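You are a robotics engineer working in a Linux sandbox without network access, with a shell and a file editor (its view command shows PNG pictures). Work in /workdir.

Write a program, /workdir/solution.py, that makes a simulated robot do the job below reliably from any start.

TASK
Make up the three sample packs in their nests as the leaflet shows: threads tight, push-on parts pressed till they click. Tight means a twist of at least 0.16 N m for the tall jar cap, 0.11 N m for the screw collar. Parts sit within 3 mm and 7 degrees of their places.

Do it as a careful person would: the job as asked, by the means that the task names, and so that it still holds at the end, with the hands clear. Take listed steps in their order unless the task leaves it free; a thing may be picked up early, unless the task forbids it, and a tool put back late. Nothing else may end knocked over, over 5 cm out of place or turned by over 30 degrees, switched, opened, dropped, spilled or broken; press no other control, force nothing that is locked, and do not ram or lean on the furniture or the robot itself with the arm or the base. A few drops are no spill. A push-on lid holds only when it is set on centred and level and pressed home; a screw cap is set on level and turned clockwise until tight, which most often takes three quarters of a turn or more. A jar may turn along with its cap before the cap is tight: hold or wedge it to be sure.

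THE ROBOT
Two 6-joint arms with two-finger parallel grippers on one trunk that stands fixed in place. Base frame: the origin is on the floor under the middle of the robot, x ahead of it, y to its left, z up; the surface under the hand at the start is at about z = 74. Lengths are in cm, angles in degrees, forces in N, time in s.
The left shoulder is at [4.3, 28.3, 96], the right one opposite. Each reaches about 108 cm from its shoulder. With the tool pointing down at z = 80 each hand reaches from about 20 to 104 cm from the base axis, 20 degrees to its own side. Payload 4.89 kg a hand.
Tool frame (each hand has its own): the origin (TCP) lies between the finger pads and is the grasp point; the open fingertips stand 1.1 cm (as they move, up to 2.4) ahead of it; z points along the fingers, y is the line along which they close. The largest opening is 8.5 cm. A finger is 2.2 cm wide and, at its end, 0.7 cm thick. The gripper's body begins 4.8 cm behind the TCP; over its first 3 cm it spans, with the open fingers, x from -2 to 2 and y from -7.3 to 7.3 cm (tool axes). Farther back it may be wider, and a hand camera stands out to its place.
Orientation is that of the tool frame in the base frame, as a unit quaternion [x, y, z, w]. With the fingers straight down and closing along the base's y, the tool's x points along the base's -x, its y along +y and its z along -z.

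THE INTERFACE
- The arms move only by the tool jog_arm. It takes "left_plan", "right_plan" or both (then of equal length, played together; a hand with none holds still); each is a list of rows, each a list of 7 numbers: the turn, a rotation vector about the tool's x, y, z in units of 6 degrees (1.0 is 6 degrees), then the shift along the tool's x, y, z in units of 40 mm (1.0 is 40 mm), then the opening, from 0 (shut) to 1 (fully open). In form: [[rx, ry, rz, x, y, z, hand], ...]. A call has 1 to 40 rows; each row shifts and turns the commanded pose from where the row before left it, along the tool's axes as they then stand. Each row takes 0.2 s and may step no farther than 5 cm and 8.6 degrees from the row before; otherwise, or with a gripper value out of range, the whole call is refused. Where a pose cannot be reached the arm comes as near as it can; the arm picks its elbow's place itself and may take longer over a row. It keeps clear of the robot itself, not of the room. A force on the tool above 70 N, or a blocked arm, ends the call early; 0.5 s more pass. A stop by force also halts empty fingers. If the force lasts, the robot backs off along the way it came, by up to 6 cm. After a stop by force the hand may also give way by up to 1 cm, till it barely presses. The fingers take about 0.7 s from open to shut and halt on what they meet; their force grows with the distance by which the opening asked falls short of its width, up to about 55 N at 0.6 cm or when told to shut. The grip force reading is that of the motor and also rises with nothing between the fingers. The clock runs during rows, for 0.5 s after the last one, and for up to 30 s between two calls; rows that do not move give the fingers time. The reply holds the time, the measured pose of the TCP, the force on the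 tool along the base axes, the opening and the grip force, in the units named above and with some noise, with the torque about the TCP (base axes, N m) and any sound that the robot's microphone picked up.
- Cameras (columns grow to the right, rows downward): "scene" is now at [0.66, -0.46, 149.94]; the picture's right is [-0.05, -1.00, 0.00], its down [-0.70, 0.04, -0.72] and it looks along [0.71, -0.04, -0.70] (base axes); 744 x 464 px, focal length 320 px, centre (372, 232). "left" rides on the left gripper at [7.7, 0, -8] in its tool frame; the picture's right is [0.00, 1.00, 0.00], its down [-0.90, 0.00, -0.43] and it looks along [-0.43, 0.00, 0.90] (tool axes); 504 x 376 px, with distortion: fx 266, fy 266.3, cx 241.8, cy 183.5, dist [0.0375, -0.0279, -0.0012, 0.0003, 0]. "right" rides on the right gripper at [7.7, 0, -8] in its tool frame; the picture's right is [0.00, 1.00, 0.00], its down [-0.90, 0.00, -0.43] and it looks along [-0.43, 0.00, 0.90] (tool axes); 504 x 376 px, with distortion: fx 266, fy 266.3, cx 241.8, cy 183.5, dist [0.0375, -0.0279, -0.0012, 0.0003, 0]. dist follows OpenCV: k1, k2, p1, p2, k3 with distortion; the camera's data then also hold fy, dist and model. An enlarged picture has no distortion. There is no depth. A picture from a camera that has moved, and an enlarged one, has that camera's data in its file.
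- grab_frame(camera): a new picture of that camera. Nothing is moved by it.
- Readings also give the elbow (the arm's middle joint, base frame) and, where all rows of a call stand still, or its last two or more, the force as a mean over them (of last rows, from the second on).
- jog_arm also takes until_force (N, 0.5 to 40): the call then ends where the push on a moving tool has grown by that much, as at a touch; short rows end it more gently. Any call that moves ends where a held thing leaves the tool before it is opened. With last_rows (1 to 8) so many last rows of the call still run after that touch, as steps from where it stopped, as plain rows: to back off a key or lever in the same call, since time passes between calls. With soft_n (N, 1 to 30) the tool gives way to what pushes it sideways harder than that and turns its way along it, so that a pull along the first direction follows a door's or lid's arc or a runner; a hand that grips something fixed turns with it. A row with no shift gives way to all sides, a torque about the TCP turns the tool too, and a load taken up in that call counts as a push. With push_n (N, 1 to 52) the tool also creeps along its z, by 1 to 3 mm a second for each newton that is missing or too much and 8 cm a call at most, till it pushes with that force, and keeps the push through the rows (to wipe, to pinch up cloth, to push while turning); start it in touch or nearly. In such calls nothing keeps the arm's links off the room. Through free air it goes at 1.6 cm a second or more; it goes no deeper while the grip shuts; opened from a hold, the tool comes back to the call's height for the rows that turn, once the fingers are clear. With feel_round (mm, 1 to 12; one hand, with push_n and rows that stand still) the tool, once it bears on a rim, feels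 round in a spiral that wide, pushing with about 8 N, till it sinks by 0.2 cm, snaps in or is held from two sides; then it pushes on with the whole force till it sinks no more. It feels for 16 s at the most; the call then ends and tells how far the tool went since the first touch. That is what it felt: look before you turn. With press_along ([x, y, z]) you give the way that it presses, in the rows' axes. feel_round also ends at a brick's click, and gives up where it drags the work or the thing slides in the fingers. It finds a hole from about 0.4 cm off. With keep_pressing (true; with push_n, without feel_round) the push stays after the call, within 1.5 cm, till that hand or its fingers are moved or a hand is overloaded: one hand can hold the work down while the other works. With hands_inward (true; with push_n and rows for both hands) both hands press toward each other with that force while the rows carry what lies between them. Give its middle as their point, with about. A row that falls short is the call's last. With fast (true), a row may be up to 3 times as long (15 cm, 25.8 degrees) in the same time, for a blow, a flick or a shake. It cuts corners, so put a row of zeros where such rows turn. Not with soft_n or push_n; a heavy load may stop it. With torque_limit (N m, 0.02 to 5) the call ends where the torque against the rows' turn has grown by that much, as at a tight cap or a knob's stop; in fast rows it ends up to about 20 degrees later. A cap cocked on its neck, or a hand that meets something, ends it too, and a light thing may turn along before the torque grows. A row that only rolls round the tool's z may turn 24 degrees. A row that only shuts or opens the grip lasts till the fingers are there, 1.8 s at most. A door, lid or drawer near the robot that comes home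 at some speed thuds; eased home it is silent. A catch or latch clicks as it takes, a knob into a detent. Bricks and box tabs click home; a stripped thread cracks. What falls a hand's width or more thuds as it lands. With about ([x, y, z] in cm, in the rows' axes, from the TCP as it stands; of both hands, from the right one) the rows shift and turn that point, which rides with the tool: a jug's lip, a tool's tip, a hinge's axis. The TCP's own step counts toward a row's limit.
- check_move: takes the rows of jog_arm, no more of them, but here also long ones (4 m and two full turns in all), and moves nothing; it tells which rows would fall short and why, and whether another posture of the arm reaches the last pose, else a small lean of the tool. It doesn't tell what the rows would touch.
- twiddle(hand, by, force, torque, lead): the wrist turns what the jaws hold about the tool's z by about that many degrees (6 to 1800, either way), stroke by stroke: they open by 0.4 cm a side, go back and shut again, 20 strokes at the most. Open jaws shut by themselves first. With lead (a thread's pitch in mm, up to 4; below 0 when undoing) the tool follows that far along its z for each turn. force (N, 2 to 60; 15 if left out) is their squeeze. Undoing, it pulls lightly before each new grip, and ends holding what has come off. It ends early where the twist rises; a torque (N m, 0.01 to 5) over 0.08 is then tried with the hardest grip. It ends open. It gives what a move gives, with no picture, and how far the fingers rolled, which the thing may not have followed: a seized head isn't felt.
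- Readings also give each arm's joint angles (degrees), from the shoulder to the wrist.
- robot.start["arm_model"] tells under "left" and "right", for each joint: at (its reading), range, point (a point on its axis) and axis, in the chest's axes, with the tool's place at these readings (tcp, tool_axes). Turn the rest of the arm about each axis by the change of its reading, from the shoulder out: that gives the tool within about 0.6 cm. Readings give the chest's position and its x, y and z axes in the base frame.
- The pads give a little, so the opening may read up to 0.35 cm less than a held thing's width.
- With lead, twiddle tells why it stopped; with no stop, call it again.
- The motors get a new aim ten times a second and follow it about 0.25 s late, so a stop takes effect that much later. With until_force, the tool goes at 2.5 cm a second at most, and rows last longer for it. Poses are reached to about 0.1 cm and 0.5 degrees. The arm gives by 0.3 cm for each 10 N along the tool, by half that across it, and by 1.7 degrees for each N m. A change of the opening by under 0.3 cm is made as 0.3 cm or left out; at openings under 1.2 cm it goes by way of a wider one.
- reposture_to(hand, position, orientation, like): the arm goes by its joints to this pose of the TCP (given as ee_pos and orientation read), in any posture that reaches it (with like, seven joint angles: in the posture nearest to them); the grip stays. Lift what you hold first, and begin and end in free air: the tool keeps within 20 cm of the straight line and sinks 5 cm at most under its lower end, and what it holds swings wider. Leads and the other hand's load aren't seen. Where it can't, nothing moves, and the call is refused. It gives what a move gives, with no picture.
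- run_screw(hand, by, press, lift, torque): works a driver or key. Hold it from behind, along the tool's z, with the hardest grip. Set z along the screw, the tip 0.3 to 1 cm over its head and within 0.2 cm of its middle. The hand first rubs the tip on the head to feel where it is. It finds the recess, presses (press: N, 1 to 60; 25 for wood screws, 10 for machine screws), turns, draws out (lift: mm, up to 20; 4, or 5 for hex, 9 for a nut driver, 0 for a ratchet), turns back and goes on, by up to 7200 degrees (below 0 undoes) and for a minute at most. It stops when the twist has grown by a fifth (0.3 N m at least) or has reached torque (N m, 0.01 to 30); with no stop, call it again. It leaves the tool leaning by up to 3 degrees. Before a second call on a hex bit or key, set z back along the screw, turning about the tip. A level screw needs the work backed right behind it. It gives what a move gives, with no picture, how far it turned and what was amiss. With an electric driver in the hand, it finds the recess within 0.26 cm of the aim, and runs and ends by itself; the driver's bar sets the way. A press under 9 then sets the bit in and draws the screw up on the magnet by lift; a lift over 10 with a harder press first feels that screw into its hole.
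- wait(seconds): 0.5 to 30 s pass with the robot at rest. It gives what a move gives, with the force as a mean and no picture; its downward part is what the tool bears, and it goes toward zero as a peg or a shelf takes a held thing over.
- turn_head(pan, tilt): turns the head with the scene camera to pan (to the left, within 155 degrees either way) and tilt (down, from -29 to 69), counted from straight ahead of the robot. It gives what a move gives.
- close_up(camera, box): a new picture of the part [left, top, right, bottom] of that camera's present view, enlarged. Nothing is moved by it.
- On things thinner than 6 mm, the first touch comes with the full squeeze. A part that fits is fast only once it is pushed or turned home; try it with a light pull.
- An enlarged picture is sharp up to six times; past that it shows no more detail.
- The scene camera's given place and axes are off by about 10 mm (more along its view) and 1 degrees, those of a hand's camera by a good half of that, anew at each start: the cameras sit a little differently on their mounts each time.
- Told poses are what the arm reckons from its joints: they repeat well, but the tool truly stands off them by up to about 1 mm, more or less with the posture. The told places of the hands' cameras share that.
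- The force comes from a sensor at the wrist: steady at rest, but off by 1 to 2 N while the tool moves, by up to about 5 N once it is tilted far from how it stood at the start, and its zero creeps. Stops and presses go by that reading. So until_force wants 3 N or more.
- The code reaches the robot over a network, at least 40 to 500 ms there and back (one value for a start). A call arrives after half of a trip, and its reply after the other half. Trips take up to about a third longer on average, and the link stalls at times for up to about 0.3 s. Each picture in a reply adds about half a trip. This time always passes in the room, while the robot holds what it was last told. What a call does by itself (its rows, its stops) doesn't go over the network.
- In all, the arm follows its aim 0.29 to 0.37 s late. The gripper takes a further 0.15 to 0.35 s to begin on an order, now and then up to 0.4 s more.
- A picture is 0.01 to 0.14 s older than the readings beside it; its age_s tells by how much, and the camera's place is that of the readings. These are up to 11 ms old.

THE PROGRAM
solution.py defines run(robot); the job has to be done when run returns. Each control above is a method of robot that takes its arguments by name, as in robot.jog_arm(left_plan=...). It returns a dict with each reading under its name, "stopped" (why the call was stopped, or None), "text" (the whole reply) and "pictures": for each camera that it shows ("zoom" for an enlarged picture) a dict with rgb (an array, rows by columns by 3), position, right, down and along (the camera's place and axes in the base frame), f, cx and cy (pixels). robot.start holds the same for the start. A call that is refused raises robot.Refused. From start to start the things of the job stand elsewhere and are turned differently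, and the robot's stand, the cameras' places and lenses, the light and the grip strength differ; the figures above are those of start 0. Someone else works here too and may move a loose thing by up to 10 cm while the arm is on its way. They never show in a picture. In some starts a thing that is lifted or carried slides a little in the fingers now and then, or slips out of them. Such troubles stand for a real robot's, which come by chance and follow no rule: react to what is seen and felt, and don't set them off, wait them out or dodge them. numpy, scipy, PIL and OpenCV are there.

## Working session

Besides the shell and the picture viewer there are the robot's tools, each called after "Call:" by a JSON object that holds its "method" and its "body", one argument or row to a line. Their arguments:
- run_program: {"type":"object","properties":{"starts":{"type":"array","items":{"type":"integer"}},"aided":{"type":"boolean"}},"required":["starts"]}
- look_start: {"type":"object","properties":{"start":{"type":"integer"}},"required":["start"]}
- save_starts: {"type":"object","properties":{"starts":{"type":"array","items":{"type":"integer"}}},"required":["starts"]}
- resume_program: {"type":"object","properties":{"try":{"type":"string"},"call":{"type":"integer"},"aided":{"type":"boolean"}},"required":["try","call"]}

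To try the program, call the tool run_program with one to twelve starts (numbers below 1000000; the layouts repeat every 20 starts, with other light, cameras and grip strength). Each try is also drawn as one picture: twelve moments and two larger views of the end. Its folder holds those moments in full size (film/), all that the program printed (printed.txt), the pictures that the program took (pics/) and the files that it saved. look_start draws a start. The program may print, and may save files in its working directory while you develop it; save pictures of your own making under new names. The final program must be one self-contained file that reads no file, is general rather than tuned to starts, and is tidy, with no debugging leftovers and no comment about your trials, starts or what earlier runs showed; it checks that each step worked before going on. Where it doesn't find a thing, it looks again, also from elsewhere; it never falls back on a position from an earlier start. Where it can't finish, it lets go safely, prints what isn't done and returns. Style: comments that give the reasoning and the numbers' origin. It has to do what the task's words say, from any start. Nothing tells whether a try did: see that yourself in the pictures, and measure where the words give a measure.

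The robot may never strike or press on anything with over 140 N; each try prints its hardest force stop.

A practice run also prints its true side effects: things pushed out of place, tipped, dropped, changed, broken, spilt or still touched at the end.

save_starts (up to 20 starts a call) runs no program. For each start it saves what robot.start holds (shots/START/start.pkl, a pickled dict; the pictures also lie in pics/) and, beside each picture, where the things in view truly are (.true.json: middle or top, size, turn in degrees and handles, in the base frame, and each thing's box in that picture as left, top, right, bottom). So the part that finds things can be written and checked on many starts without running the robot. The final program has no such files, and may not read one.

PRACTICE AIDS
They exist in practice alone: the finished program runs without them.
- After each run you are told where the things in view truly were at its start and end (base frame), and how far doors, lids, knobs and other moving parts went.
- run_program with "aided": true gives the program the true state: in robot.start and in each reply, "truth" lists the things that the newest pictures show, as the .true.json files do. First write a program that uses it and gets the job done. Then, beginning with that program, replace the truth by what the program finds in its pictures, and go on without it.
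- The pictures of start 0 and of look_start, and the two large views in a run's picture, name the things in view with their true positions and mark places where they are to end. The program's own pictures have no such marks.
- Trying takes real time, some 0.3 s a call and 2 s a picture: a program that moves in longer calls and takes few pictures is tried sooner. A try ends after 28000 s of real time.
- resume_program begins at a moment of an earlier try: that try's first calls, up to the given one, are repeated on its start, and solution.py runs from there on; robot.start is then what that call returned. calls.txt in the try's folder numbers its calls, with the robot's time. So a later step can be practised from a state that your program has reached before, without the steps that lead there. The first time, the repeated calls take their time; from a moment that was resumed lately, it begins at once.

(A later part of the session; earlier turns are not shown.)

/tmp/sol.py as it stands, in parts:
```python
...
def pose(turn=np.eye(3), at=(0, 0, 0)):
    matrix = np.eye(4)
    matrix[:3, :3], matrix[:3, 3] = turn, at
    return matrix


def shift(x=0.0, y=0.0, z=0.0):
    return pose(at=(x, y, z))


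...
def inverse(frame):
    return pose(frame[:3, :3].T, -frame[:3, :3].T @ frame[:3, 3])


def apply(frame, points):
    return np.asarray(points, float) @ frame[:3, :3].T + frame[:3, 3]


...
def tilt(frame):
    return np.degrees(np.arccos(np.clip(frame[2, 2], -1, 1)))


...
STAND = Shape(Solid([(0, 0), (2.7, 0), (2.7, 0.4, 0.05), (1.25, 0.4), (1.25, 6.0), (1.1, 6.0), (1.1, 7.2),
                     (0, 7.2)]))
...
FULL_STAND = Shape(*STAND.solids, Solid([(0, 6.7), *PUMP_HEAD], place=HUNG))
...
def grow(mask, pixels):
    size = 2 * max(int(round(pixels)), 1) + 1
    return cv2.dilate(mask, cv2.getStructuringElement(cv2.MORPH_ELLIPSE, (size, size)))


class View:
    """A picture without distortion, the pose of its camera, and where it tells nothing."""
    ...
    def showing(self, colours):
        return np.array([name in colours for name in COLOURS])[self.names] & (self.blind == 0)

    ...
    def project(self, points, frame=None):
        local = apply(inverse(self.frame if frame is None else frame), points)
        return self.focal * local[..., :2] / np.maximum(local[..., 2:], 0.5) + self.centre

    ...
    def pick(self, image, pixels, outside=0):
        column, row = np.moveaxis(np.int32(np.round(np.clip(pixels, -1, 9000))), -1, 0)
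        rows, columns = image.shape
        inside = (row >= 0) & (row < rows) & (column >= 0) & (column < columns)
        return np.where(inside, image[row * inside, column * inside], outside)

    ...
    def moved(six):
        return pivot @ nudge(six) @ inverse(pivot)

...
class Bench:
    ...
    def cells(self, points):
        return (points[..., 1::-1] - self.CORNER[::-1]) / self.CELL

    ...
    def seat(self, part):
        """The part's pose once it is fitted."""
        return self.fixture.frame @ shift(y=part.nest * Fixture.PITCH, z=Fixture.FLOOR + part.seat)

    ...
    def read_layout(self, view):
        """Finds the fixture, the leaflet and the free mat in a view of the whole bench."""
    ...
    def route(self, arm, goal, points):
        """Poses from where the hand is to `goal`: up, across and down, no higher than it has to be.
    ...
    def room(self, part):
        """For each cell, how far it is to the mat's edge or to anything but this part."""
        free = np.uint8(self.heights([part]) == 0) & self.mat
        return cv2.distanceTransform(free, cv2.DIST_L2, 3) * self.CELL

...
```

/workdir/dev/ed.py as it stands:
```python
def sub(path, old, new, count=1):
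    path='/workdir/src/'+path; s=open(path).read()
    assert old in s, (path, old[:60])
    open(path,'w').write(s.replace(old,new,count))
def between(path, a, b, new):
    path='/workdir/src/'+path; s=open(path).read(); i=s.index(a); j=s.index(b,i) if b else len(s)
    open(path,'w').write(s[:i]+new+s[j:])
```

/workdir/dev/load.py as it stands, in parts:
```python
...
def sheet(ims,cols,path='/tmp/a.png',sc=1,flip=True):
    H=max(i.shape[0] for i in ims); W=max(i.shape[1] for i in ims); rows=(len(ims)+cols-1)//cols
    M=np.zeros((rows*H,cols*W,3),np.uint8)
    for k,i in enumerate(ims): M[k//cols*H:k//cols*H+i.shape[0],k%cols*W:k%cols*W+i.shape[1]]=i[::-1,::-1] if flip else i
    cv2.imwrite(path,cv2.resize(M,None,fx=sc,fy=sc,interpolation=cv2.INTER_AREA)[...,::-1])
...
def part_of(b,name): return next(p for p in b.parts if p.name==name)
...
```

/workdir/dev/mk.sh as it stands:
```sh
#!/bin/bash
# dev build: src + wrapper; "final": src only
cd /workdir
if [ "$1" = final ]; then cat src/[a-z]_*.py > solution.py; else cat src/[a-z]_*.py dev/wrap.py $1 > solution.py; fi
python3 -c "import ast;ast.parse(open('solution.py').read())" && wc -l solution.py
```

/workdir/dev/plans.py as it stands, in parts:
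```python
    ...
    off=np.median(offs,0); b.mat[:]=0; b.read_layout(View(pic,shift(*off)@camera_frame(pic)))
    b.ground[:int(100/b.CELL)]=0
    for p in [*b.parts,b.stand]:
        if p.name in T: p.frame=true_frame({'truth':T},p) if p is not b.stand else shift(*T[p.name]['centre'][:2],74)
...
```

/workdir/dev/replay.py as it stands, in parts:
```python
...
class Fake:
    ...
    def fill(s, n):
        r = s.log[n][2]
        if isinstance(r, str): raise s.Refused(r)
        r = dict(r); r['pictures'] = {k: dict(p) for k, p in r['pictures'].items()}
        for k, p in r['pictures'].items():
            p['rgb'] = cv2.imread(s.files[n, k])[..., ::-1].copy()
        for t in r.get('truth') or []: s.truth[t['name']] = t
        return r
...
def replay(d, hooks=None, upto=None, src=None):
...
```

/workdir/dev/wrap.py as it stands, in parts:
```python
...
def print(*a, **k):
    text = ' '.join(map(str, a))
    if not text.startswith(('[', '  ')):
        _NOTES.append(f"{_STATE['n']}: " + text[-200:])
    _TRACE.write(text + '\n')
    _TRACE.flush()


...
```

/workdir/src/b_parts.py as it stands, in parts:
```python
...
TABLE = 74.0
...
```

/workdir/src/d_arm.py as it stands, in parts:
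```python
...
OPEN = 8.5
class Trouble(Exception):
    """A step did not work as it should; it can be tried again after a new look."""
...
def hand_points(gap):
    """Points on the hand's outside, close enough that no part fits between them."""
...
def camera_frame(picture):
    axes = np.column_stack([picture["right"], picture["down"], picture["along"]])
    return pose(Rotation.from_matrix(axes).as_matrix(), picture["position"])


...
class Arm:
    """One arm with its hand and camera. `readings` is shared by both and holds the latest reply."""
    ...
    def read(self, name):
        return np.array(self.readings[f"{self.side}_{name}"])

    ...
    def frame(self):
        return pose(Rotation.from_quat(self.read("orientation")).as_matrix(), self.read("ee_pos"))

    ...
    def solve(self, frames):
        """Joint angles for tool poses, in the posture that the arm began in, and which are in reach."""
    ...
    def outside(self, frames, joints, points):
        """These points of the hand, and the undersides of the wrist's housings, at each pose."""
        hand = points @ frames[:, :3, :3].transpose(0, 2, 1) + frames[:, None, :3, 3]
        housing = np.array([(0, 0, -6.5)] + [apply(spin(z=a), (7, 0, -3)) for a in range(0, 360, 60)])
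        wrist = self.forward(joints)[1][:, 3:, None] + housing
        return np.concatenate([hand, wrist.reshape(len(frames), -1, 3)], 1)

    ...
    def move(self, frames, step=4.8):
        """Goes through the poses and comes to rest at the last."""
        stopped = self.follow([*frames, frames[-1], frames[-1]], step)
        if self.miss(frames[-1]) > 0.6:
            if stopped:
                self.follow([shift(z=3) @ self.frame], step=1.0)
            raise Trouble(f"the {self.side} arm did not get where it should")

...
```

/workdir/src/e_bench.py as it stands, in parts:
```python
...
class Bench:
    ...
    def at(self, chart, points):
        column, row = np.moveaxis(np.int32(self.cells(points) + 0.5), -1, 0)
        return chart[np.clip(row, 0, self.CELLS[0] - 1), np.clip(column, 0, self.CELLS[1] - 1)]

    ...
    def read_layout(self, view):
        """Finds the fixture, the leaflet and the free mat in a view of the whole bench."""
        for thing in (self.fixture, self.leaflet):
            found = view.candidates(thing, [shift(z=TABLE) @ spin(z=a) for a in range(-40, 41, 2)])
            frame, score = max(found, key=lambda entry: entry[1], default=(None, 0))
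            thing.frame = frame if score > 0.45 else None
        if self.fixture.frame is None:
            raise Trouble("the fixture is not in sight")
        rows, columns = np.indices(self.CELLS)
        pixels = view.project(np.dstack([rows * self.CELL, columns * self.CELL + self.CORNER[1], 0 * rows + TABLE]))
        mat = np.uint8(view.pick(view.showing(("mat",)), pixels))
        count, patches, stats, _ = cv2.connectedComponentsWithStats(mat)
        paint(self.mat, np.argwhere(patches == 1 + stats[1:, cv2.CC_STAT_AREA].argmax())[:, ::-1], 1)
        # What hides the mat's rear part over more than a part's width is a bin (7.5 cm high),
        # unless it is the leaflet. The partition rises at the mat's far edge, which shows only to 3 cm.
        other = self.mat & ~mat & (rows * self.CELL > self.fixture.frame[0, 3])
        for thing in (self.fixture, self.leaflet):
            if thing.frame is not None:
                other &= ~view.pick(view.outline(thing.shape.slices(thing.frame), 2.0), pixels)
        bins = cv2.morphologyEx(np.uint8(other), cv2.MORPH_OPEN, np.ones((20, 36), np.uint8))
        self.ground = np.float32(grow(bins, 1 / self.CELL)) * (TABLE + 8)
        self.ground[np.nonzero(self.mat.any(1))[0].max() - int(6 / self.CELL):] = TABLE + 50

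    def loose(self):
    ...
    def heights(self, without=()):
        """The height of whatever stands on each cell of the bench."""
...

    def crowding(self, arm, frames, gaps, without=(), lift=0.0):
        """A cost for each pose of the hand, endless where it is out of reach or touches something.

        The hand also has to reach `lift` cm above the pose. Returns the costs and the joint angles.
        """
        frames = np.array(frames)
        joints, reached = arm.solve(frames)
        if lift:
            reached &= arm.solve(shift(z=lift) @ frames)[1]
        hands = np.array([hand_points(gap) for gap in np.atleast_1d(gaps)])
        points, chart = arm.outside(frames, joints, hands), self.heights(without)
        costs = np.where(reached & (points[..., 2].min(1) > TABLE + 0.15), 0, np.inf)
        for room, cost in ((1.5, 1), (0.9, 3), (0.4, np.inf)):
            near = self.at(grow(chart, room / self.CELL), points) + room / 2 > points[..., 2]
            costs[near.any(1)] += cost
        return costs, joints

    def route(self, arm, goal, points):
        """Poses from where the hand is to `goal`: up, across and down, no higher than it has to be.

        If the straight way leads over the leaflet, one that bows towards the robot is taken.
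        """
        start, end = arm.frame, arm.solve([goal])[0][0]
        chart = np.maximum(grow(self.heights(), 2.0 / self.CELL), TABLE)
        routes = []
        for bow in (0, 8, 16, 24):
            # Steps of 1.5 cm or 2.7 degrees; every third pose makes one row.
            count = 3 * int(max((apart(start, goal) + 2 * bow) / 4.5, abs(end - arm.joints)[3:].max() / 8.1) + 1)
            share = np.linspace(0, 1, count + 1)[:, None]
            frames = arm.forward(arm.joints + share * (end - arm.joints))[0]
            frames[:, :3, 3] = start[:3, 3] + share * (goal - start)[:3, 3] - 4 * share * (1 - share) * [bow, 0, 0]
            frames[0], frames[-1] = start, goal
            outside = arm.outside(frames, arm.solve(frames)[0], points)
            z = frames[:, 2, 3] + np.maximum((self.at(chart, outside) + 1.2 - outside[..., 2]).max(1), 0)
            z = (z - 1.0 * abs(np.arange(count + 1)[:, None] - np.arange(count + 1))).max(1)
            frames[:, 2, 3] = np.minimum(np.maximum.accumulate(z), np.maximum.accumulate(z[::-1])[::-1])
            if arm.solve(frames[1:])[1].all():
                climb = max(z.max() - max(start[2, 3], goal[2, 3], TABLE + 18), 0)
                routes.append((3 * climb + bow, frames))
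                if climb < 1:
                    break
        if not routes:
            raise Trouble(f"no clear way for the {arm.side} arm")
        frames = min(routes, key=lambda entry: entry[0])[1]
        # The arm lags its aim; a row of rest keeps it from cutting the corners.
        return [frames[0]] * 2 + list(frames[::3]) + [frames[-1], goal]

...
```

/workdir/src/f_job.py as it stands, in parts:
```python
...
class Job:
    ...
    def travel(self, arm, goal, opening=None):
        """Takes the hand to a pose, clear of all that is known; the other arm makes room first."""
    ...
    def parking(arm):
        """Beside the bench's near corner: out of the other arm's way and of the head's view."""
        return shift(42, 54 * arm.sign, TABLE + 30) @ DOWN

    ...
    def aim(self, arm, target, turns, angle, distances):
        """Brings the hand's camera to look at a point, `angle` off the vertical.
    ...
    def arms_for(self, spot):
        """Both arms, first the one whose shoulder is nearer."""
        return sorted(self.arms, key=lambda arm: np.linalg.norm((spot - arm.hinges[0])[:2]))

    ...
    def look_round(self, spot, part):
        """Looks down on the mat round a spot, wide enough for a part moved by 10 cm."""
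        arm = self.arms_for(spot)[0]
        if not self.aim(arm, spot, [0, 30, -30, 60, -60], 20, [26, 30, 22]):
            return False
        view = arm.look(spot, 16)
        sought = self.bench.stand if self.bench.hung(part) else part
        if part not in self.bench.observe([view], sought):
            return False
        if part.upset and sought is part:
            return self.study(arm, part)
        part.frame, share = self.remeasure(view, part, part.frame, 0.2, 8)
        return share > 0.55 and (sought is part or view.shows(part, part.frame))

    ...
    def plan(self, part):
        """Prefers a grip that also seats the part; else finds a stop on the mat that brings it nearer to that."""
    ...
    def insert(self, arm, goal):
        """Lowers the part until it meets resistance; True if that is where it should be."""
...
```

```bash
cd /workdir && export OPENBLAS_NUM_THREADS=1; cat > /tmp/edge.py <<'EOF'
import sys; sys.path.insert(0,'/workdir/dev')
exec(open('/workdir/dev/load.py').read())
import replay, json, re
ims=[]
for d in sorted(glob.glob('/workdir/runs/021_*')+glob.glob('/workdir/runs/018_*')+glob.glob('/workdir/runs/017_*')):
    f=replay.Fake(d)
    n=[k for k,l in enumerate(f.log) if l[0]=='grab_frame'][0]
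    pic=f.fill(n)['pictures']['scene']
    m=re.findall(r'calibrate -> left mount .* fixture \[ *(\S+) +(\S+)',open(d+'/trace.txt').read())
    fx=np.array(m[0],float)
    b=Bench(); b.read_layout(View(pic,camera_frame(pic))); off=fx-b.fixture.frame[:2,3]
    b=Bench(); v=View(pic,shift(*off)@camera_frame(pic)); b.read_layout(v)
    rows, columns = np.indices(b.CELLS)
    pixels = v.project(np.dstack([rows * b.CELL, columns * b.CELL + b.CORNER[1], 0 * rows + TABLE]))
    mat = np.uint8(v.pick(v.showing(("mat",)), pixels))&b.mat
    far=(rows*mat).max(0)*b.CELL; hull=(rows*b.mat).max(0)*b.CELL
    ys=[-40,-30,0,30,40]
    print(d[-12:],off.round(1),fx[0],'max',(far.max()-fx[0]).round(1),[round(far[int((y+90)*4)]-fx[0],1) for y in ys],[round(hull[int((y+90)*4)]-fx[0],1) for y in ys], 'near',(np.nonzero(b.mat.any(1))[0].min()*b.CELL-fx[0]).round(1), 'leaf',None if b.leaflet.frame is None else (b.leaflet.frame[0,3]-fx[0]).round(1))
    im=cv2.resize(pic['rgb'][40:300],None,fx=1,fy=1); ims.append(im)
sheet(ims[:8],2,flip=False)
EOF
python3 /tmp/edge.py; python3 - <<'EOF'
import json,glob
for n in range(20):
    T={}
    for m in (n,n+20):
        for f in glob.glob(f'/workdir/shots/{m}/pics/*.true.json'):
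            for t in json.load(open(f))['things']: T[t['name']]=t
    print(n,{k:(T[k]['centre'],T[k].get('size')) for k in T if 'bin' in k or 'leaf' in k or 'fix' in k or 'part' in k}, max((t['centre'][0],k) for k,t in T.items() if 'bin' not in k and 'leaf' not in k))
EOF
```

```text
/017_start13 [3.4 2.2] 78.5 max 39.2 [np.float64(37.5), np.float64(37.5), np.float64(14.2), np.float64(39.2), np.float64(38.2)] [np.float64(37.8), np.float64(38.0), np.float64(38.8), np.float64(39.2), np.float64(39.2)] near -40.0 leaf 13.9
/017_start15 [-2.  -0.5] 73.47 max 43.0 [np.float64(42.3), np.float64(42.3), np.float64(12.0), np.float64(41.5), np.float64(40.8)] [np.float64(43.0), np.float64(42.8), np.float64(42.3), np.float64(41.8), np.float64(41.0)] near -41.2 leaf 13.5
s/017_start7 [0.4 1. ] 68.51 max 42.7 [np.float64(42.0), np.float64(40.7), np.float64(17.2), np.float64(40.7), np.float64(40.2)] [np.float64(42.7), np.float64(42.5), np.float64(42.0), np.float64(41.5), np.float64(41.0)] near -40.3 leaf 17.0
s/017_start9 [-2.6 -3.6] 73.51 max 41.2 [np.float64(40.2), np.float64(20.2), np.float64(16.2), np.float64(40.5), np.float64(40.5)] [np.float64(41.2), np.float64(41.2), np.float64(41.2), np.float64(41.2), np.float64(40.5)] near -40.5 leaf 17.5
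/018_start27 [-0.   1.7] 68.45 max 40.8 [np.float64(39.0), np.float64(37.8), np.float64(16.8), np.float64(40.8), np.float64(40.8)] [np.float64(39.3), np.float64(39.6), np.float64(40.3), np.float64(40.8), np.float64(40.8)] near -40.0 leaf 16.2
s/018_start5 [-0.8 -0.4] 63.46 max 42.5 [np.float64(41.3), np.float64(25.8), np.float64(15.5), np.float64(40.0), np.float64(39.8)] [np.float64(42.3), np.float64(42.0), np.float64(41.3), np.float64(40.8), np.float64(40.3)] near -40.2 leaf 15.4
s/018_start6 [-3.6  0.3] 58.52 max 44.2 [np.float64(43.0), np.float64(20.5), np.float64(16.2), np.float64(40.7), np.float64(40.7)] [np.float64(43.7), np.float64(43.5), np.float64(42.5), np.float64(41.5), np.float64(40.7)] near -41.0 leaf 17.8
s/018_start8 [ 0.3 -0.5] 63.49 max 41.5 [np.float64(39.3), np.float64(39.3), np.float64(18.8), np.float64(41.0), np.float64(41.0)] [np.float64(39.8), np.float64(40.0), np.float64(40.5), np.float64(41.3), np.float64(41.3)] near -40.2 leaf 16.5
/021_start10 [0.8 0.4] 63.48 max 41.3 [np.float64(40.5), np.float64(23.3), np.float64(18.0), np.float64(40.5), np.float64(40.5)] [np.float64(41.3), np.float64(41.3), np.float64(41.0), np.float64(41.0), np.float64(40.8)] near -40.2 leaf 15.3
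/021_start11 [-2.9  0.9] 68.51 max 43.0 [np.float64(42.5), np.float64(41.7), np.float64(19.0), np.float64(41.7), np.float64(41.0)] [np.float64(42.7), np.float64(42.5), np.float64(42.2), np.float64(41.7), np.float64(41.7)] near -39.8 leaf 19.2
/021_start12 [-0.9 -1.6] 63.51 max 42.2 [np.float64(41.5), np.float64(41.5), np.float64(15.2), np.float64(42.2), np.float64(41.5)] [np.float64(41.5), np.float64(41.7), np.float64(42.0), np.float64(42.2), np.float64(42.0)] near -40.0 leaf 15.0
/021_start14 [0.7 1.3] 63.53 max 39.7 [np.float64(39.7), np.float64(18.0), np.float64(19.5), np.float64(38.5), np.float64(24.5)] [np.float64(39.7), np.float64(39.7), np.float64(39.7), np.float64(39.0), np.float64(38.5)] near -39.3 leaf 18.6
/021_start16 [ 1.1 -0.4] 73.46 max 40.8 [np.float64(40.0), np.float64(25.8), np.float64(13.8), np.float64(39.0), np.float64(38.3)] [np.float64(40.8), np.float64(40.5), np.float64(39.8), np.float64(39.3), np.float64(39.0)] near -39.0 leaf 13.8
/021_start17 [ 0.4 -0.8] 68.47 max 42.5 [np.float64(41.8), np.float64(41.8), np.float64(19.5), np.float64(40.5), np.float64(41.3)] [np.float64(42.5), np.float64(42.3), np.float64(42.0), np.float64(41.5), np.float64(41.3)] near -40.7 leaf 19.3
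/021_start18 [ 0.3 -1.4] 73.5 max 41.2 [np.float64(40.0), np.float64(39.8), np.float64(17.2), np.float64(41.2), np.float64(40.5)] [np.float64(40.2), np.float64(40.2), np.float64(40.8), np.float64(41.2), np.float64(40.8)] near -40.0 leaf 17.0
/021_start19 [-4.4  2. ] 68.54 max 44.2 [np.float64(43.5), np.float64(22.5), np.float64(19.2), np.float64(42.5), np.float64(42.5)] [np.float64(44.2), np.float64(44.2), np.float64(44.2), np.float64(44.0), np.float64(43.0)] near -42.0 leaf 19.0
0 {} (97.5, 'sealing disc')
1 {'leaflet': ([91.9, -8.4, 87.3], [42.0, 19.3, 26.5])} (81.5, 'dip tube stand')
2 {} (86.2, 'airless pump')
3 {} (87.8, 'square jar')
4 {} (82.5, 'dip tube stand')
5 {'leaflet': ([89.0, -6.8, 87.3], [42.0, 19.3, 26.5]), 'faults bin': ([94.0, 46.0, 77.7], [15.0, 10.5, 7.5])} (74.5, 'follower piston')
6 {'approved bin': ([88.2, -63.0, 77.7], [15.0, 10.5, 7.5]), 'leaflet': ([85.9, -10.3, 87.3], [42.0, 19.3, 26.5])} (76.0, 'sealing disc')
7 {} (94.6, 'airless barrel')
8 {'leaflet': ([92.5, -1.9, 87.3], [42.0, 19.3, 26.5]), 'approved bin': ([93.2, -48.0, 77.7], [15.0, 10.5, 7.5])} (79.7, 'tall jar cap')
9 {} (89.0, 'spout head')
10 {'leaflet': ([91.3, -7.9, 87.3], [42.0, 19.3, 26.5]), 'approved bin': ([93.2, -63.0, 77.7], [15.0, 10.5, 7.5])} (77.3, 'blue overcap')
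11 {'leaflet': ([97.5, -2.8, 87.3], [42.0, 19.3, 26.5])} (81.7, 'airless barrel')
12 {'leaflet': ([88.5, -0.6, 87.3], [42.0, 19.3, 26.5]), 'approved bin': ([93.2, -53.0, 77.7], [15.0, 10.5, 7.5])} (77.7, 'tall jar cap')
13 {} (99.7, 'square bottle')
14 {'leaflet': ([93.2, -11.9, 87.3], [42.0, 19.3, 26.5])} (88.7, 'screw collar')
15 {} (94.4, 'follower piston')
16 {} (97.0, 'airless actuator')
17 {} (87.2, 'airless pump')
18 {'leaflet': ([101.0, -2.7, 87.3], [42.0, 19.3, 26.5])} (93.2, 'airless pump')
19 {} (90.4, 'tall jar cap')
```

```bash
cd /workdir && export OPENBLAS_NUM_THREADS=1; python3 - <<'EOF'
exec(open('dev/ed.py').read())
sub('e_bench.py', '''        # unless it is the leaflet. The partition rises at the mat's far edge, which shows only to 3 cm.
''', '''        # unless it is the leaflet.
''')
sub('e_bench.py', '''        self.ground[np.nonzero(self.mat.any(1))[0].max() - int(6 / self.CELL):] = TABLE + 50
''', '''        # The partition rises at the back of the mat, which is 80 cm deep. An error in the camera's
        # height moves the mat's edges by up to 4 cm, but its middle by only 1.5 cm.
        middle = np.nonzero(self.mat.any(1))[0][[0, -1]].mean()
        self.ground[int(middle + (40 - 1.5) / self.CELL):] = TABLE + 50
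''')
sub('e_bench.py', '''    def crowding(self, arm''', '''    def climb(self, chart, points, room):
        """How far each set of points has to rise to pass 1.2 cm over all that lies within `room` cm."""
        below = np.maximum(self.at(grow(chart, room / self.CELL), points), TABLE)
        return np.maximum((below + 1.2 - points[..., 2]).max(1), 0)

    def crowding(self, arm''')
sub('e_bench.py', '''        The hand also has to reach `lift` cm above the pose. Returns the costs and the joint angles.
        """
        frames = np.array(frames)
        joints, reached = arm.solve(frames)
        if lift:
            reached &= arm.solve(shift(z=lift) @ frames)[1]
        hands = np.array([hand_points(gap) for gap in np.atleast_1d(gaps)])
        points, chart = arm.outside(frames, joints, hands), self.heights(without)
''', '''        With `lift`, the hand also has to reach that far above the pose, and as far as the way there needs.
        Returns the costs and the joint angles.
        """
        frames = np.array(frames)
        joints, reached = arm.solve(frames)
        hands = np.array([hand_points(gap) for gap in np.atleast_1d(gaps)])
        points, chart = arm.outside(frames, joints, hands), self.heights(without)
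        if lift:
            lifts = np.maximum(self.climb(chart, points, 2.5), lift)
            reached &= arm.solve([shift(z=z) @ frame for z, frame in zip(lifts, frames)])[1]
''')
sub('e_bench.py', '''        chart = np.maximum(grow(self.heights(), 2.0 / self.CELL), TABLE)
        routes = []
''', '''        chart, routes = self.heights(), []
''')
sub('e_bench.py', '''            outside = arm.outside(frames, arm.solve(frames)[0], points)
            z = frames[:, 2, 3] + np.maximum((self.at(chart, outside) + 1.2 - outside[..., 2]).max(1), 0)
''', '''            z = frames[:, 2, 3] + self.climb(chart, arm.outside(frames, arm.solve(frames)[0], points), 2.0)
''')
sub('e_bench.py', '''                climb = max(z.max() - max(start[2, 3], goal[2, 3], TABLE + 18), 0)
                routes.append((3 * climb + bow, frames))
                if climb < 1:
''', '''                hump = max(z.max() - max(start[2, 3], goal[2, 3], TABLE + 18), 0)
                routes.append((3 * hump + bow, frames))
                if hump < 1:
''')
EOF
sed -n 1,60p dev/fallen.py
```

```text
src=open('/workdir/dev/plans.py').read()
head=src[:src.index("    out=[]")]
body='''
    rng=np.random.default_rng(n)
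    for p in b.parts:
        if p.frame is None: continue
        home=p.frame; p.upset=True
        if p is b.dip_pump: b.stand.shape=STAND
        rests=p.rests()
        for tl in sorted({round(tilt(r)) for r in rests}-{0}):
            if p is b.dip_pump and tl==180: continue
            cand=[r for r in rests if round(tilt(r))==tl]
            while True:
                spot=home[:3,3]+rng.uniform()*(b.seat(p)-home)[:3,3]+np.r_[rng.normal(0,5,2),0]
                if b.at(b.room(p),spot)>p.shape.size+0.5: break
            p.frame=shift(*spot[:2])@cand[rng.integers(len(cand))]
            steps=[]; t=time.time()
            for k in range(6):
                try: pl=job.plan(p)
                except Trouble as e: steps.append(f'FAIL at {p.frame[:2,3].round()} tilt {tilt(p.frame):.0f} room {b.at(b.room(p),apply(p.frame,p.shape.middle)):.1f}'); break
                steps.append(f'{pl.arm.side[0]}{180-tilt(p.frame@pl.grip):.0f}/{180-tilt(pl.goal@pl.grip):.0f}w{pl.width:.1f}>{"seat" if pl.final else round(tilt(pl.goal))}')
                if pl.final: break
                g=pl.goal; m=apply(g,p.shape.middle)
                if p.shape is SPOUT and g[2,0]>0.9: g=shift(*m[:2])@[r for r in rests if round(tilt(r))==36][3]
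                elif p.shape is DISC: g=shift(*m[:2],TABLE)
                elif tilt(g)>5:
                    r=min(rests,key=lambda r:-(r*g)[:3,[0,2] if p.period==360 else [2]].sum()); g=shift(*m[:2])@r
                p.frame=g
            print(n,p.name,tl,*steps,f'{time.time()-t:.0f}s',flush=True)
        p.frame,p.fitted,p.upset=b.seat(p),True,False
'''
exec(head+body)
```

```bash
cd /workdir && export OPENBLAS_NUM_THREADS=1; cat > dev/moved.py <<'EOF'
"""Offline: parts moved by up to 10 cm; are looks, plans and routes found?"""
src=open('/workdir/dev/plans.py').read()
head=src[:src.index("    out=[]")].replace("    b.ground[:int(100/b.CELL)]=0\n","""    k=np.nonzero((b.ground>100).any(1))[0].min(); b.ground[:k]=0
    fx=round((b.fixture.frame[0,3]-3.5)/5)*5+3.5; b.ground[:]=0; b.ground[int((fx+38.1)/b.CELL):]=TABLE+50
""")
body='''
    def put(arm,f):
        j=arm.solve([f])[0][0]; s=arm.side
        job.readings[s+'_ee_pos']=f[:3,3]; job.readings[s+'_orientation']=Rotation.from_matrix(f[:3,:3]).as_quat(); job.readings[s+'_joint angles']=np.insert(j,2,0)
    Arm.move=lambda arm,frames,step=0: put(arm,frames[-1])
    for a in job.arms: put(a,job.parking(a))
    rng=np.random.default_rng(n); out=[]; cnt=0
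    for p in b.parts:
        if p.frame is None: continue
        home=p.frame; st=b.stand.frame
        for trial in range(3):
            for k in range(200):
                a=rng.uniform(-1,1)*(np.pi if trial==1 else 1.2); d=10*np.array([np.cos(a),np.sin(a),0])*(trial>0)*rng.uniform(0.6,1)
                p.frame=shift(*d)@home
                if trial==0 or p is b.dip_pump or b.at(b.room(p),p.frame[:3,3])>p.width/2+1.5: break
            if p is b.dip_pump:
                if trial: continue
            cnt+=1; at=p.frame[:2,3].round(); log=[]
            try:
                for k in range(4):
                    arm=job.arms_for(p.frame[:3,3])[0]
                    if not job.aim(arm,apply(p.frame,p.shape.middle),[0,30,-30,60,-60],20,[26,30,22]): raise Trouble('no aim')
                    pl=job.plan(p); arm=pl.arm
                    top=apply(p.frame,p.shape.points)[:,2].max(); g=p.frame@pl.grip
                    job.travel(arm,shift(z=top+1-apply(g,hand_points(pl.opening))[:,2].min())@g,pl.opening); put(arm,g)
                    arm.load,arm.hold,b.held=p,inverse(pl.grip),p
                    try: job.travel(arm,shift(z=p.entry+1.3 if pl.final else 2)@pl.goal@pl.grip)
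                    finally: arm.load=b.held=None
                    if pl.final: break
                    log.append(f'via slant {180-tilt(g):.0f}'); p.frame=pl.goal
                else: raise Trouble('endless')
            except Trouble as e: out.append(f'{p.name} {trial} {at} {log} {e}')
            for a in job.arms: put(a,job.parking(a))
            job.active=None
        if p is b.dip_pump: b.stand.shape=STAND
        p.frame,p.fitted=b.seat(p),True
    print(n,fx,cnt,out,flush=True)
'''
exec(head+body)
EOF
(time python3 dev/moved.py 0 1 2 3 4 5 6 7 8 9 > /tmp/m1.txt 2>&1) 2>&1 | grep real & python3 dev/moved.py 10 11 12 13 14 15 16 17 18 19 > /tmp/m2.txt 2>&1; wait; cat /tmp/m1.txt /tmp/m2.txt
```

```text
real	5m9.506s
0 78.5 37 ['square bottle 2 [101. -26.] [] no aim', 'sealing disc 2 [107.  42.] [] no aim']
1 63.5 37 ['refill pod 2 [83. -5.] [] no grip on the refill pod is free and in reach']
2 73.5 37 []
3 73.5 37 ['screw collar 2 [ 71. -15.] [] no grip on the screw collar is free and in reach']
4 68.5 37 []
5 63.5 37 []
6 58.5 37 []
7 68.5 37 ['airless barrel 1 [102. -31.] [] no aim']
8 63.5 37 []
9 73.5 37 ['refill pod 2 [72. -8.] [] no grip on the refill pod is free and in reach']
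10 63.5 37 []
11 68.5 37 []
12 63.5 37 []
13 78.5 37 ['square bottle 0 [100. -38.] [] no clear way for the right arm', 'square bottle 1 [106. -39.] [] no aim', 'square bottle 2 [107. -36.] [] no aim', 'spout head 2 [ 95. -10.] [] no grip on the spout head is free and in reach']
14 63.5 37 ['screw collar 2 [ 95. -38.] [] no aim']
15 73.5 37 []
16 73.5 37 ['airless barrel 2 [92. -8.] [] no grip on the airless barrel is free and in reach', 'airless actuator 2 [104.  39.] [] no aim']
17 68.5 37 []
18 73.5 37 ['blue overcap 1 [97. 28.] [] no clear way for the left arm']
19 68.5 37 ['screw collar 2 [ 89. -24.] [] no grip on the screw collar is free and in reach']
```

```bash
cd /workdir && export OPENBLAS_NUM_THREADS=1; python3 - <<'EOF'
s=open('dev/moved.py').read()
s=s.replace("""            except Trouble as e: out.append(f'{p.name} {trial} {at} {log} {e}')
""","""            except Trouble as e:
                out.append(f'{p.name} {trial} {at} {log} {e}')
                import traceback
                pickle.dump(dict(n=n,part=p.name,readings={k:v for k,v in job.readings.items() if k!='pictures'},frames={t.name:t.frame for t in [b.fixture,b.leaflet,b.stand,*b.parts]},fitted=[q.name for q in b.parts if q.fitted],mat=b.mat,ground=b.ground,full=b.stand.shape is FULL_STAND,tb=traceback.format_exc()),open(f'/tmp/case_{n}_{p.name.split()[-1]}_{trial}.pkl','wb'))
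""")
open('dev/moved.py','w').write(s)
EOF
python3 dev/moved.py 1 3 9 13 > /tmp/m1.txt 2>&1 & python3 dev/moved.py 16 18 19 14 > /tmp/m2.txt 2>&1; wait; ls /tmp/case_*
cat > dev/case.py <<'EOF'
exec(open('/workdir/dev/load.py').read())
def case(path):
    c=pickle.load(open(path,'rb'))
    class R0: pass
    rb=R0(); rb.start=pickle.load(open(f'/workdir/shots/{c["n"]}/start.pkl','rb')); job=Job(rb); b=job.bench
    job.readings.update(c['readings']); b.mat,b.ground=c['mat'],c['ground']
    for t in [b.fixture,b.leaflet,b.stand,*b.parts]:
        t.frame=c['frames'][t.name]
        if t.name in c['fitted']: t.fitted=True
    if not c['full']: b.stand.shape=STAND
    return c,job,b,part_of(b,c['part'])
def chartpic(b,p):
    h=b.heights(); im=cv2.applyColorMap(np.uint8(np.clip((h-74)*12+(h>0)*60,0,255)),cv2.COLORMAP_JET)[...,::-1].copy()
    u=b.cells(p.frame[:3,3]).astype(int); cv2.circle(im,tuple(map(int,u)),2,(255,255,255),-1)
    return cv2.resize(im[u[1]-70:u[1]+70,u[0]-70:u[0]+70],None,fx=2.5,fy=2.5,interpolation=cv2.INTER_NEAREST)
if __name__=='__main__':
    ims=[]
    for f in sorted(glob.glob('/tmp/case_*')):
        c,job,b,p=case(f); print(f,p.frame[:3,3],[l.strip()[:60] for l in c['tb'].split('\n') if 'line' in l][:1]); ims.append(chartpic(b,p))
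    sheet(ims,4)
EOF
python3 dev/case.py
```

```text
/tmp/case_13_bottle_0.pkl
/tmp/case_13_bottle_1.pkl
/tmp/case_13_bottle_2.pkl
/tmp/case_13_head_2.pkl
/tmp/case_14_collar_2.pkl
/tmp/case_16_actuator_2.pkl
/tmp/case_16_barrel_2.pkl
/tmp/case_18_overcap_1.pkl
/tmp/case_19_collar_2.pkl
/tmp/case_1_pod_2.pkl
/tmp/case_3_collar_2.pkl
/tmp/case_9_pod_2.pkl
/tmp/case_13_bottle_0.pkl [ 99.7 -38.4  74. ] ['File "<string>", line 48, in <module>']
/tmp/case_13_bottle_1.pkl [105.668 -39.056  74.   ] ['File "<string>", line 45, in <module>']
/tmp/case_13_bottle_2.pkl [106.514 -35.671  74.   ] ['File "<string>", line 45, in <module>']
/tmp/case_13_head_2.pkl [94.575 -9.752 74.   ] ['File "<string>", line 46, in <module>']
/tmp/case_14_collar_2.pkl [ 95.474 -38.263  73.95 ] ['File "<string>", line 45, in <module>']
/tmp/case_16_actuator_2.pkl [103.831  38.758  73.985] ['File "<string>", line 45, in <module>']
/tmp/case_16_barrel_2.pkl [91.563 -8.118 74.   ] ['File "<string>", line 46, in <module>']
/tmp/case_18_overcap_1.pkl [96.5   27.872 73.95 ] ['File "<string>", line 48, in <module>']
/tmp/case_19_collar_2.pkl [ 89.415 -24.103  73.95 ] ['File "<string>", line 46, in <module>']
/tmp/case_1_pod_2.pkl [83.336 -5.427 74.   ] ['File "<string>", line 46, in <module>']
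/tmp/case_3_collar_2.pkl [ 71.2   -14.541  73.95 ] ['File "<string>", line 46, in <module>']
/tmp/case_9_pod_2.pkl [71.584 -7.942 74.   ] ['File "<string>", line 46, in <module>']
```

View /tmp/a.png

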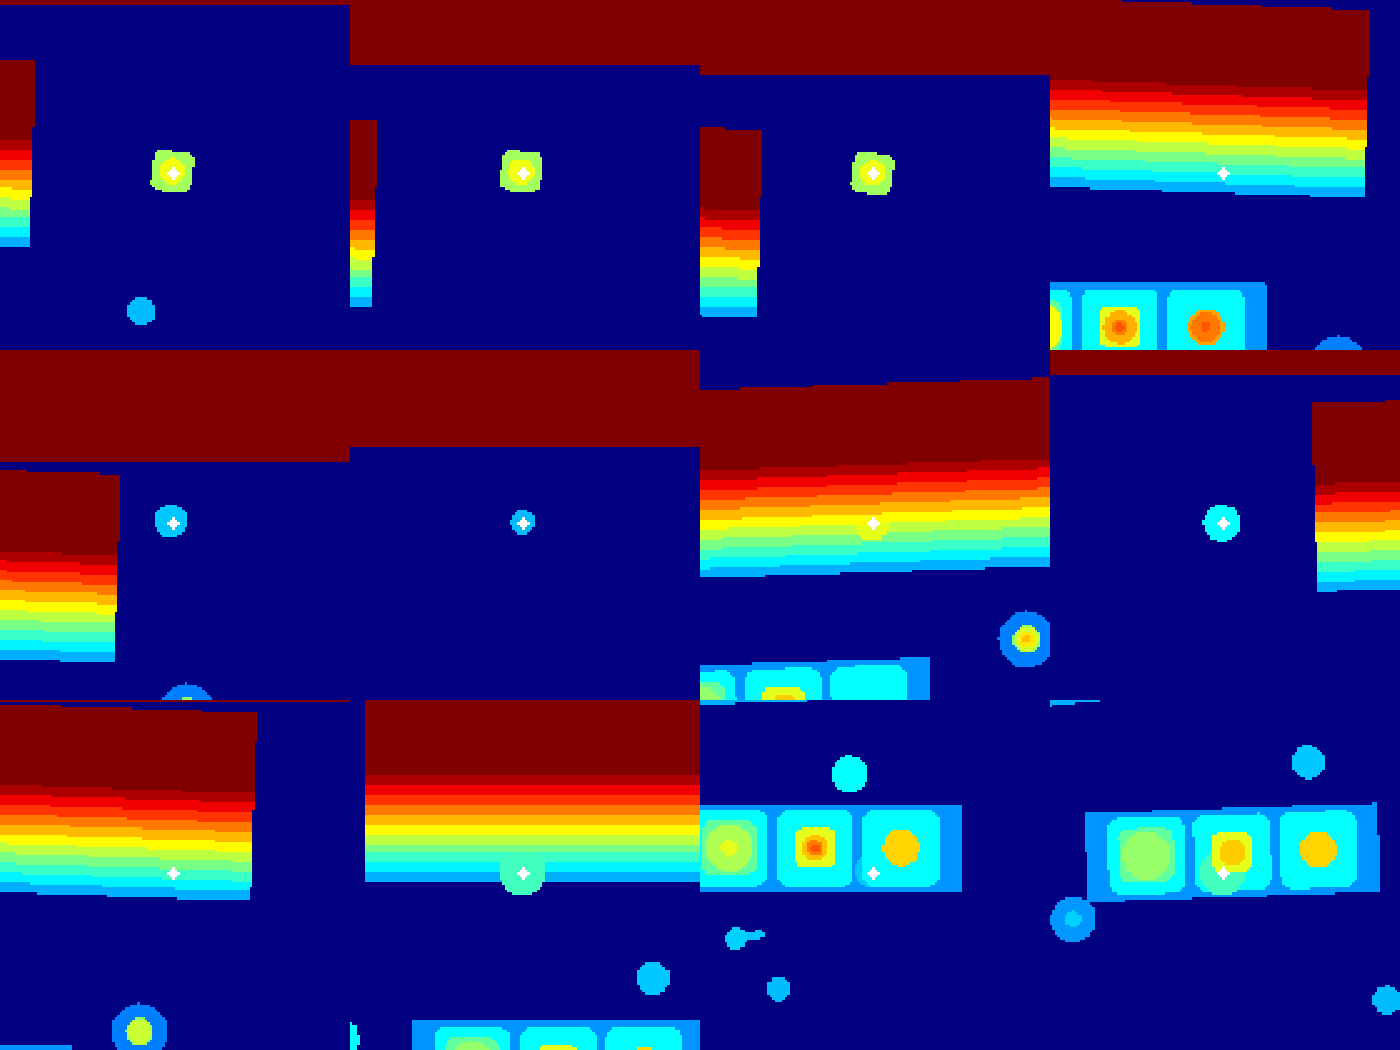

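```bash
cd /workdir && export OPENBLAS_NUM_THREADS=1; cat > /tmp/t.py <<'EOF'
__name__='x'
exec(open('/workdir/dev/case.py').read())
for f in ('/tmp/case_13_bottle_0.pkl','/tmp/case_18_overcap_1.pkl'):
    c,job,b,p=case(f); pl=job.plan(p); arm=pl.arm; g=p.frame@pl.grip
    top=apply(p.frame,p.shape.points)[:,2].max()
    goal=shift(z=top+1-apply(g,hand_points(pl.opening))[:,2].min())@g
    print(arm.frame[:3,3],tilt(arm.frame),arm.joints,goal[:3,3],tilt(goal),arm.solve([goal]))
    s0=arm.solve
    def s(frames):
        r=s0(frames)
        if len(frames)>3: print(len(frames),np.array(frames)[:,2,3].round(1)[::3],r[1].astype(int)[::3],r[0][::3,2].round())
        return r
    arm.solve=s
    try: b.route(arm,goal,np.vstack([hand_points(OPEN),hand_points(pl.opening)]))
    except Trouble as e: print(e)
    print(arm.limits.T)
EOF
python3 /tmp/t.py
```

```text
[100.686 -38.265  97.365] 160.00000000000003 [ -6.452  60.096  30.577 110.559  87.769  -6.022] [ 99.376 -38.36   85.127] 175.0 (array([[-6.003, 76.257, 10.396, 91.658, 90.057,  1.038]]), array([ True]))
10 [97.4 93.3 89.2 85.1] [1 1 1 1] [31. 27. 21. 10.]
9 [96.4 93.4 90.4] [1 1 1] [29. 23. 13.]
13 [97.4 94.3 91.2 88.2 85.1] [1 1 1 1 1] [31. 52. 57. 48. 10.]
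12 [96.4 93.4 90.4 87.4] [1 1 1 1] [41. 55. 55. 41.]
25 [97.4 95.8 94.3 92.8 91.2 89.7 88.2 86.7 85.1] [1 1 1 1 1 1 1 1 1] [31. 56. 69. 75. 77. 74. 66. 50. 10.]
24 [96.9 95.3 93.8 92.3 90.7 89.2 87.7 86.1] [1 1 1 1 1 1 1 1] [42. 61. 71. 76. 76. 72. 62. 42.]
34 [97.4 96.3 95.1 94.  92.9 91.8 90.7 89.6 88.5 87.4 86.2 85.1] [1 1 1 1 1 1 1 1 1 1 1 1] [31. 59. 74. 84. 90. 93. 92. 89. 82. 71. 53. 10.]
33 [97.  95.9 94.8 93.7 92.5 91.4 90.3 89.2 88.1 87.  85.9] [1 1 1 1 1 1 1 1 1 1 1] [43. 65. 78. 86. 91. 93. 92. 87. 79. 66. 44.]
no clear way for the right arm
[[-162.  -87.   10.  -58. -162. -167.]
 [ 162.  104.  156.  265.  162.  167.]]
[96.398 27.942 93.328] 170.00000000000003 [  0.438  61.321  30.065 101.348  90.092   0.451] [96.5   27.872 80.154] 180.0 (array([[ 0.462, 77.228, 14.267, 91.459, 90.016, -3.518]]), array([ True]))
7 [93.3 86.7 80.2] [1 1 1] [30. 25. 14.]
6 [92.3 89.3] [1 1] [27. 15.]
13 [93.3 90.  86.7 83.4 80.2] [1 1 1 1 1] [30. 52. 57. 49. 14.]
12 [92.3 89.3 86.3 84.3] [1 1 1 1] [40. 55. 55. 41.]
25 [93.3 91.7 90.  88.4 86.7 85.1 83.4 81.8 80.2] [1 1 1 1 1 1 1 1 1] [30. 56. 68. 75. 77. 74. 66. 51. 14.]
24 [92.8 91.1 89.5 87.8 86.2 84.5 84.3 84.3] [1 1 1 1 1 1 1 1] [41. 61. 71. 76. 76. 72. 61. 42.]
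34 [93.3 92.1 90.9 89.7 88.5 87.3 86.1 84.9 83.7 82.5 81.4 80.2] [1 1 1 1 1 1 1 1 1 1 1 1] [30. 58. 74. 84. 90. 93. 92. 89. 82. 71. 54. 14.]
33 [92.9 91.7 90.5 89.3 88.1 86.9 85.7 84.5 84.3 84.3 84.3] [1 1 1 1 1 1 1 1 1 1 1] [42. 64. 78. 86. 91. 93. 92. 87. 79. 65. 43.]
no clear way for the left arm
[[-162.  -87.   10.  -58. -162. -167.]
 [ 162.  104.  156.  265.  162.  167.]]
```

```bash
cd /workdir && export OPENBLAS_NUM_THREADS=1; python3 - <<'EOF'
exec(open('dev/ed.py').read())
sub('e_bench.py', '''            lifts = np.maximum(self.climb(chart, points, 2.5), lift)
''', '''            lifts = np.maximum(self.climb(self.heights(), points, 3.0), lift) + 0.5
''')
sub('f_job.py', '''        if not self.aim(arm, spot, [0, 30, -30, 60, -60], 20, [26, 30, 22]):
''', '''        if not any(self.aim(arm, spot, [0, 30, -30, 60, -60], angle, [26, 30, 22]) for angle in (20, 40, 55)):
''')
s=open('dev/moved.py').read()
s=s.replace("if not job.aim(arm,apply(p.frame,p.shape.middle),[0,30,-30,60,-60],20,[26,30,22])","if not any(job.aim(arm,apply(p.frame,p.shape.middle),[0,30,-30,60,-60],an,[26,30,22]) for an in (20,40,55))")
s=s.replace("""            if p is b.dip_pump:
""","""            else: continue
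            if p is b.dip_pump:
""").replace("for trial in range(3)","for trial in range(4)")
open('dev/moved.py','w').write(s)
EOF
rm /tmp/case_*; timeout 570 python3 dev/moved.py 0 7 13 1 2 3 4 5 6 8 > /tmp/m1.txt 2>&1 & timeout 570 python3 dev/moved.py 14 16 18 9 10 11 12 15 17 19 > /tmp/m2.txt 2>&1; wait; cat /tmp/m1.txt /tmp/m2.txt
```

```text
0 78.5 49 []
7 68.5 49 []
13 78.5 46 []
1 63.5 47 []
2 73.5 49 []
3 73.5 45 []
4 68.5 49 []
5 63.5 49 []
6 58.5 49 []
8 63.5 49 []
14 63.5 49 []
16 73.5 45 []
18 73.5 49 []
9 73.5 47 []
10 63.5 47 []
11 68.5 49 []
12 63.5 49 []
15 73.5 48 []
17 68.5 49 []
19 68.5 47 []
```

```bash
cd /workdir && cat > dev/drop.py <<'EOF'

# ---- dev: lets parts fall while they are carried or just over their seats
_DROP = dict(now=None, done=set(), rng=None, chance=1.0, only=None, hover=0.4, pending=False)
_travel0, _jog0, _init0, _insert0 = Job.travel, Arm.jog, Job.__init__, Job.insert


def _init(self, robot):
    _init0(self, robot)
    _DROP['rng'] = np.random.default_rng(int(abs(sum(robot.start['left_ee_pos']) * 1000 + robot.start['pictures']['scene']['f'] * 1000 + robot.start['pictures']['left']['f'] * 1000)))


def _travel(self, arm, goal, opening=None):
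    if arm.load and arm.load.name not in _DROP['done']:
        _DROP['done'].add(arm.load.name)
        if (arm.load.name in _DROP['only']) if _DROP['only'] else _DROP['rng'].random() < _DROP['chance']:
            if _DROP['rng'].random() < _DROP['hover']:
                _DROP['pending'] = True
            else:
                arm.move([shift(z=_DROP['rng'].uniform(1, 8)) @ arm.frame])
                _DROP['now'] = _DROP['rng'].uniform(0.15, 0.9)
    _travel0(self, arm, goal, opening)


def _insert(self, arm, goal):
    if _DROP['pending']:
        _DROP['pending'] = False
        if _DROP['rng'].random() < 0.5:
            arm.move([shift(z=arm.load.entry + 0.5) @ goal @ inverse(arm.hold)], step=1.0)
        _DROP['now'] = 0
    return _insert0(self, arm, goal)


def _jog(self, rows, **options):
    if _DROP['now'] is None:
        return _jog0(self, rows, **options)
    if _DROP['now'] == 0:
        rows = [[0] * 6] * 4
    k, _DROP['now'] = max(int(len(rows) * _DROP['now']), 3), None
    wide = min((float(self.read('finger_gap')) + 1.2) / OPEN, 1)
    plan = [[*map(float, row), wide if i >= k - 1 else 0.0] for i, row in enumerate(rows[:k + 1])]
    self.readings.update(self.robot.jog_arm(**{f"{self.side}_plan": plan}))
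    print(f"DROP {self.load.name} at {self.frame[:3, 3]}")
    self.readings.update(self.robot.jog_arm(**{f"{self.side}_plan": [[0, 0, 0, 0, 0, 0, wide]] * 2}))
    return _jog0(self, [[0] * 6])


Job.travel, Arm.jog, Job.__init__, Job.insert = _travel, _jog, _init, _insert
EOF
dev/mk.sh dev/drop.py
```

```text
2010 solution.py
```

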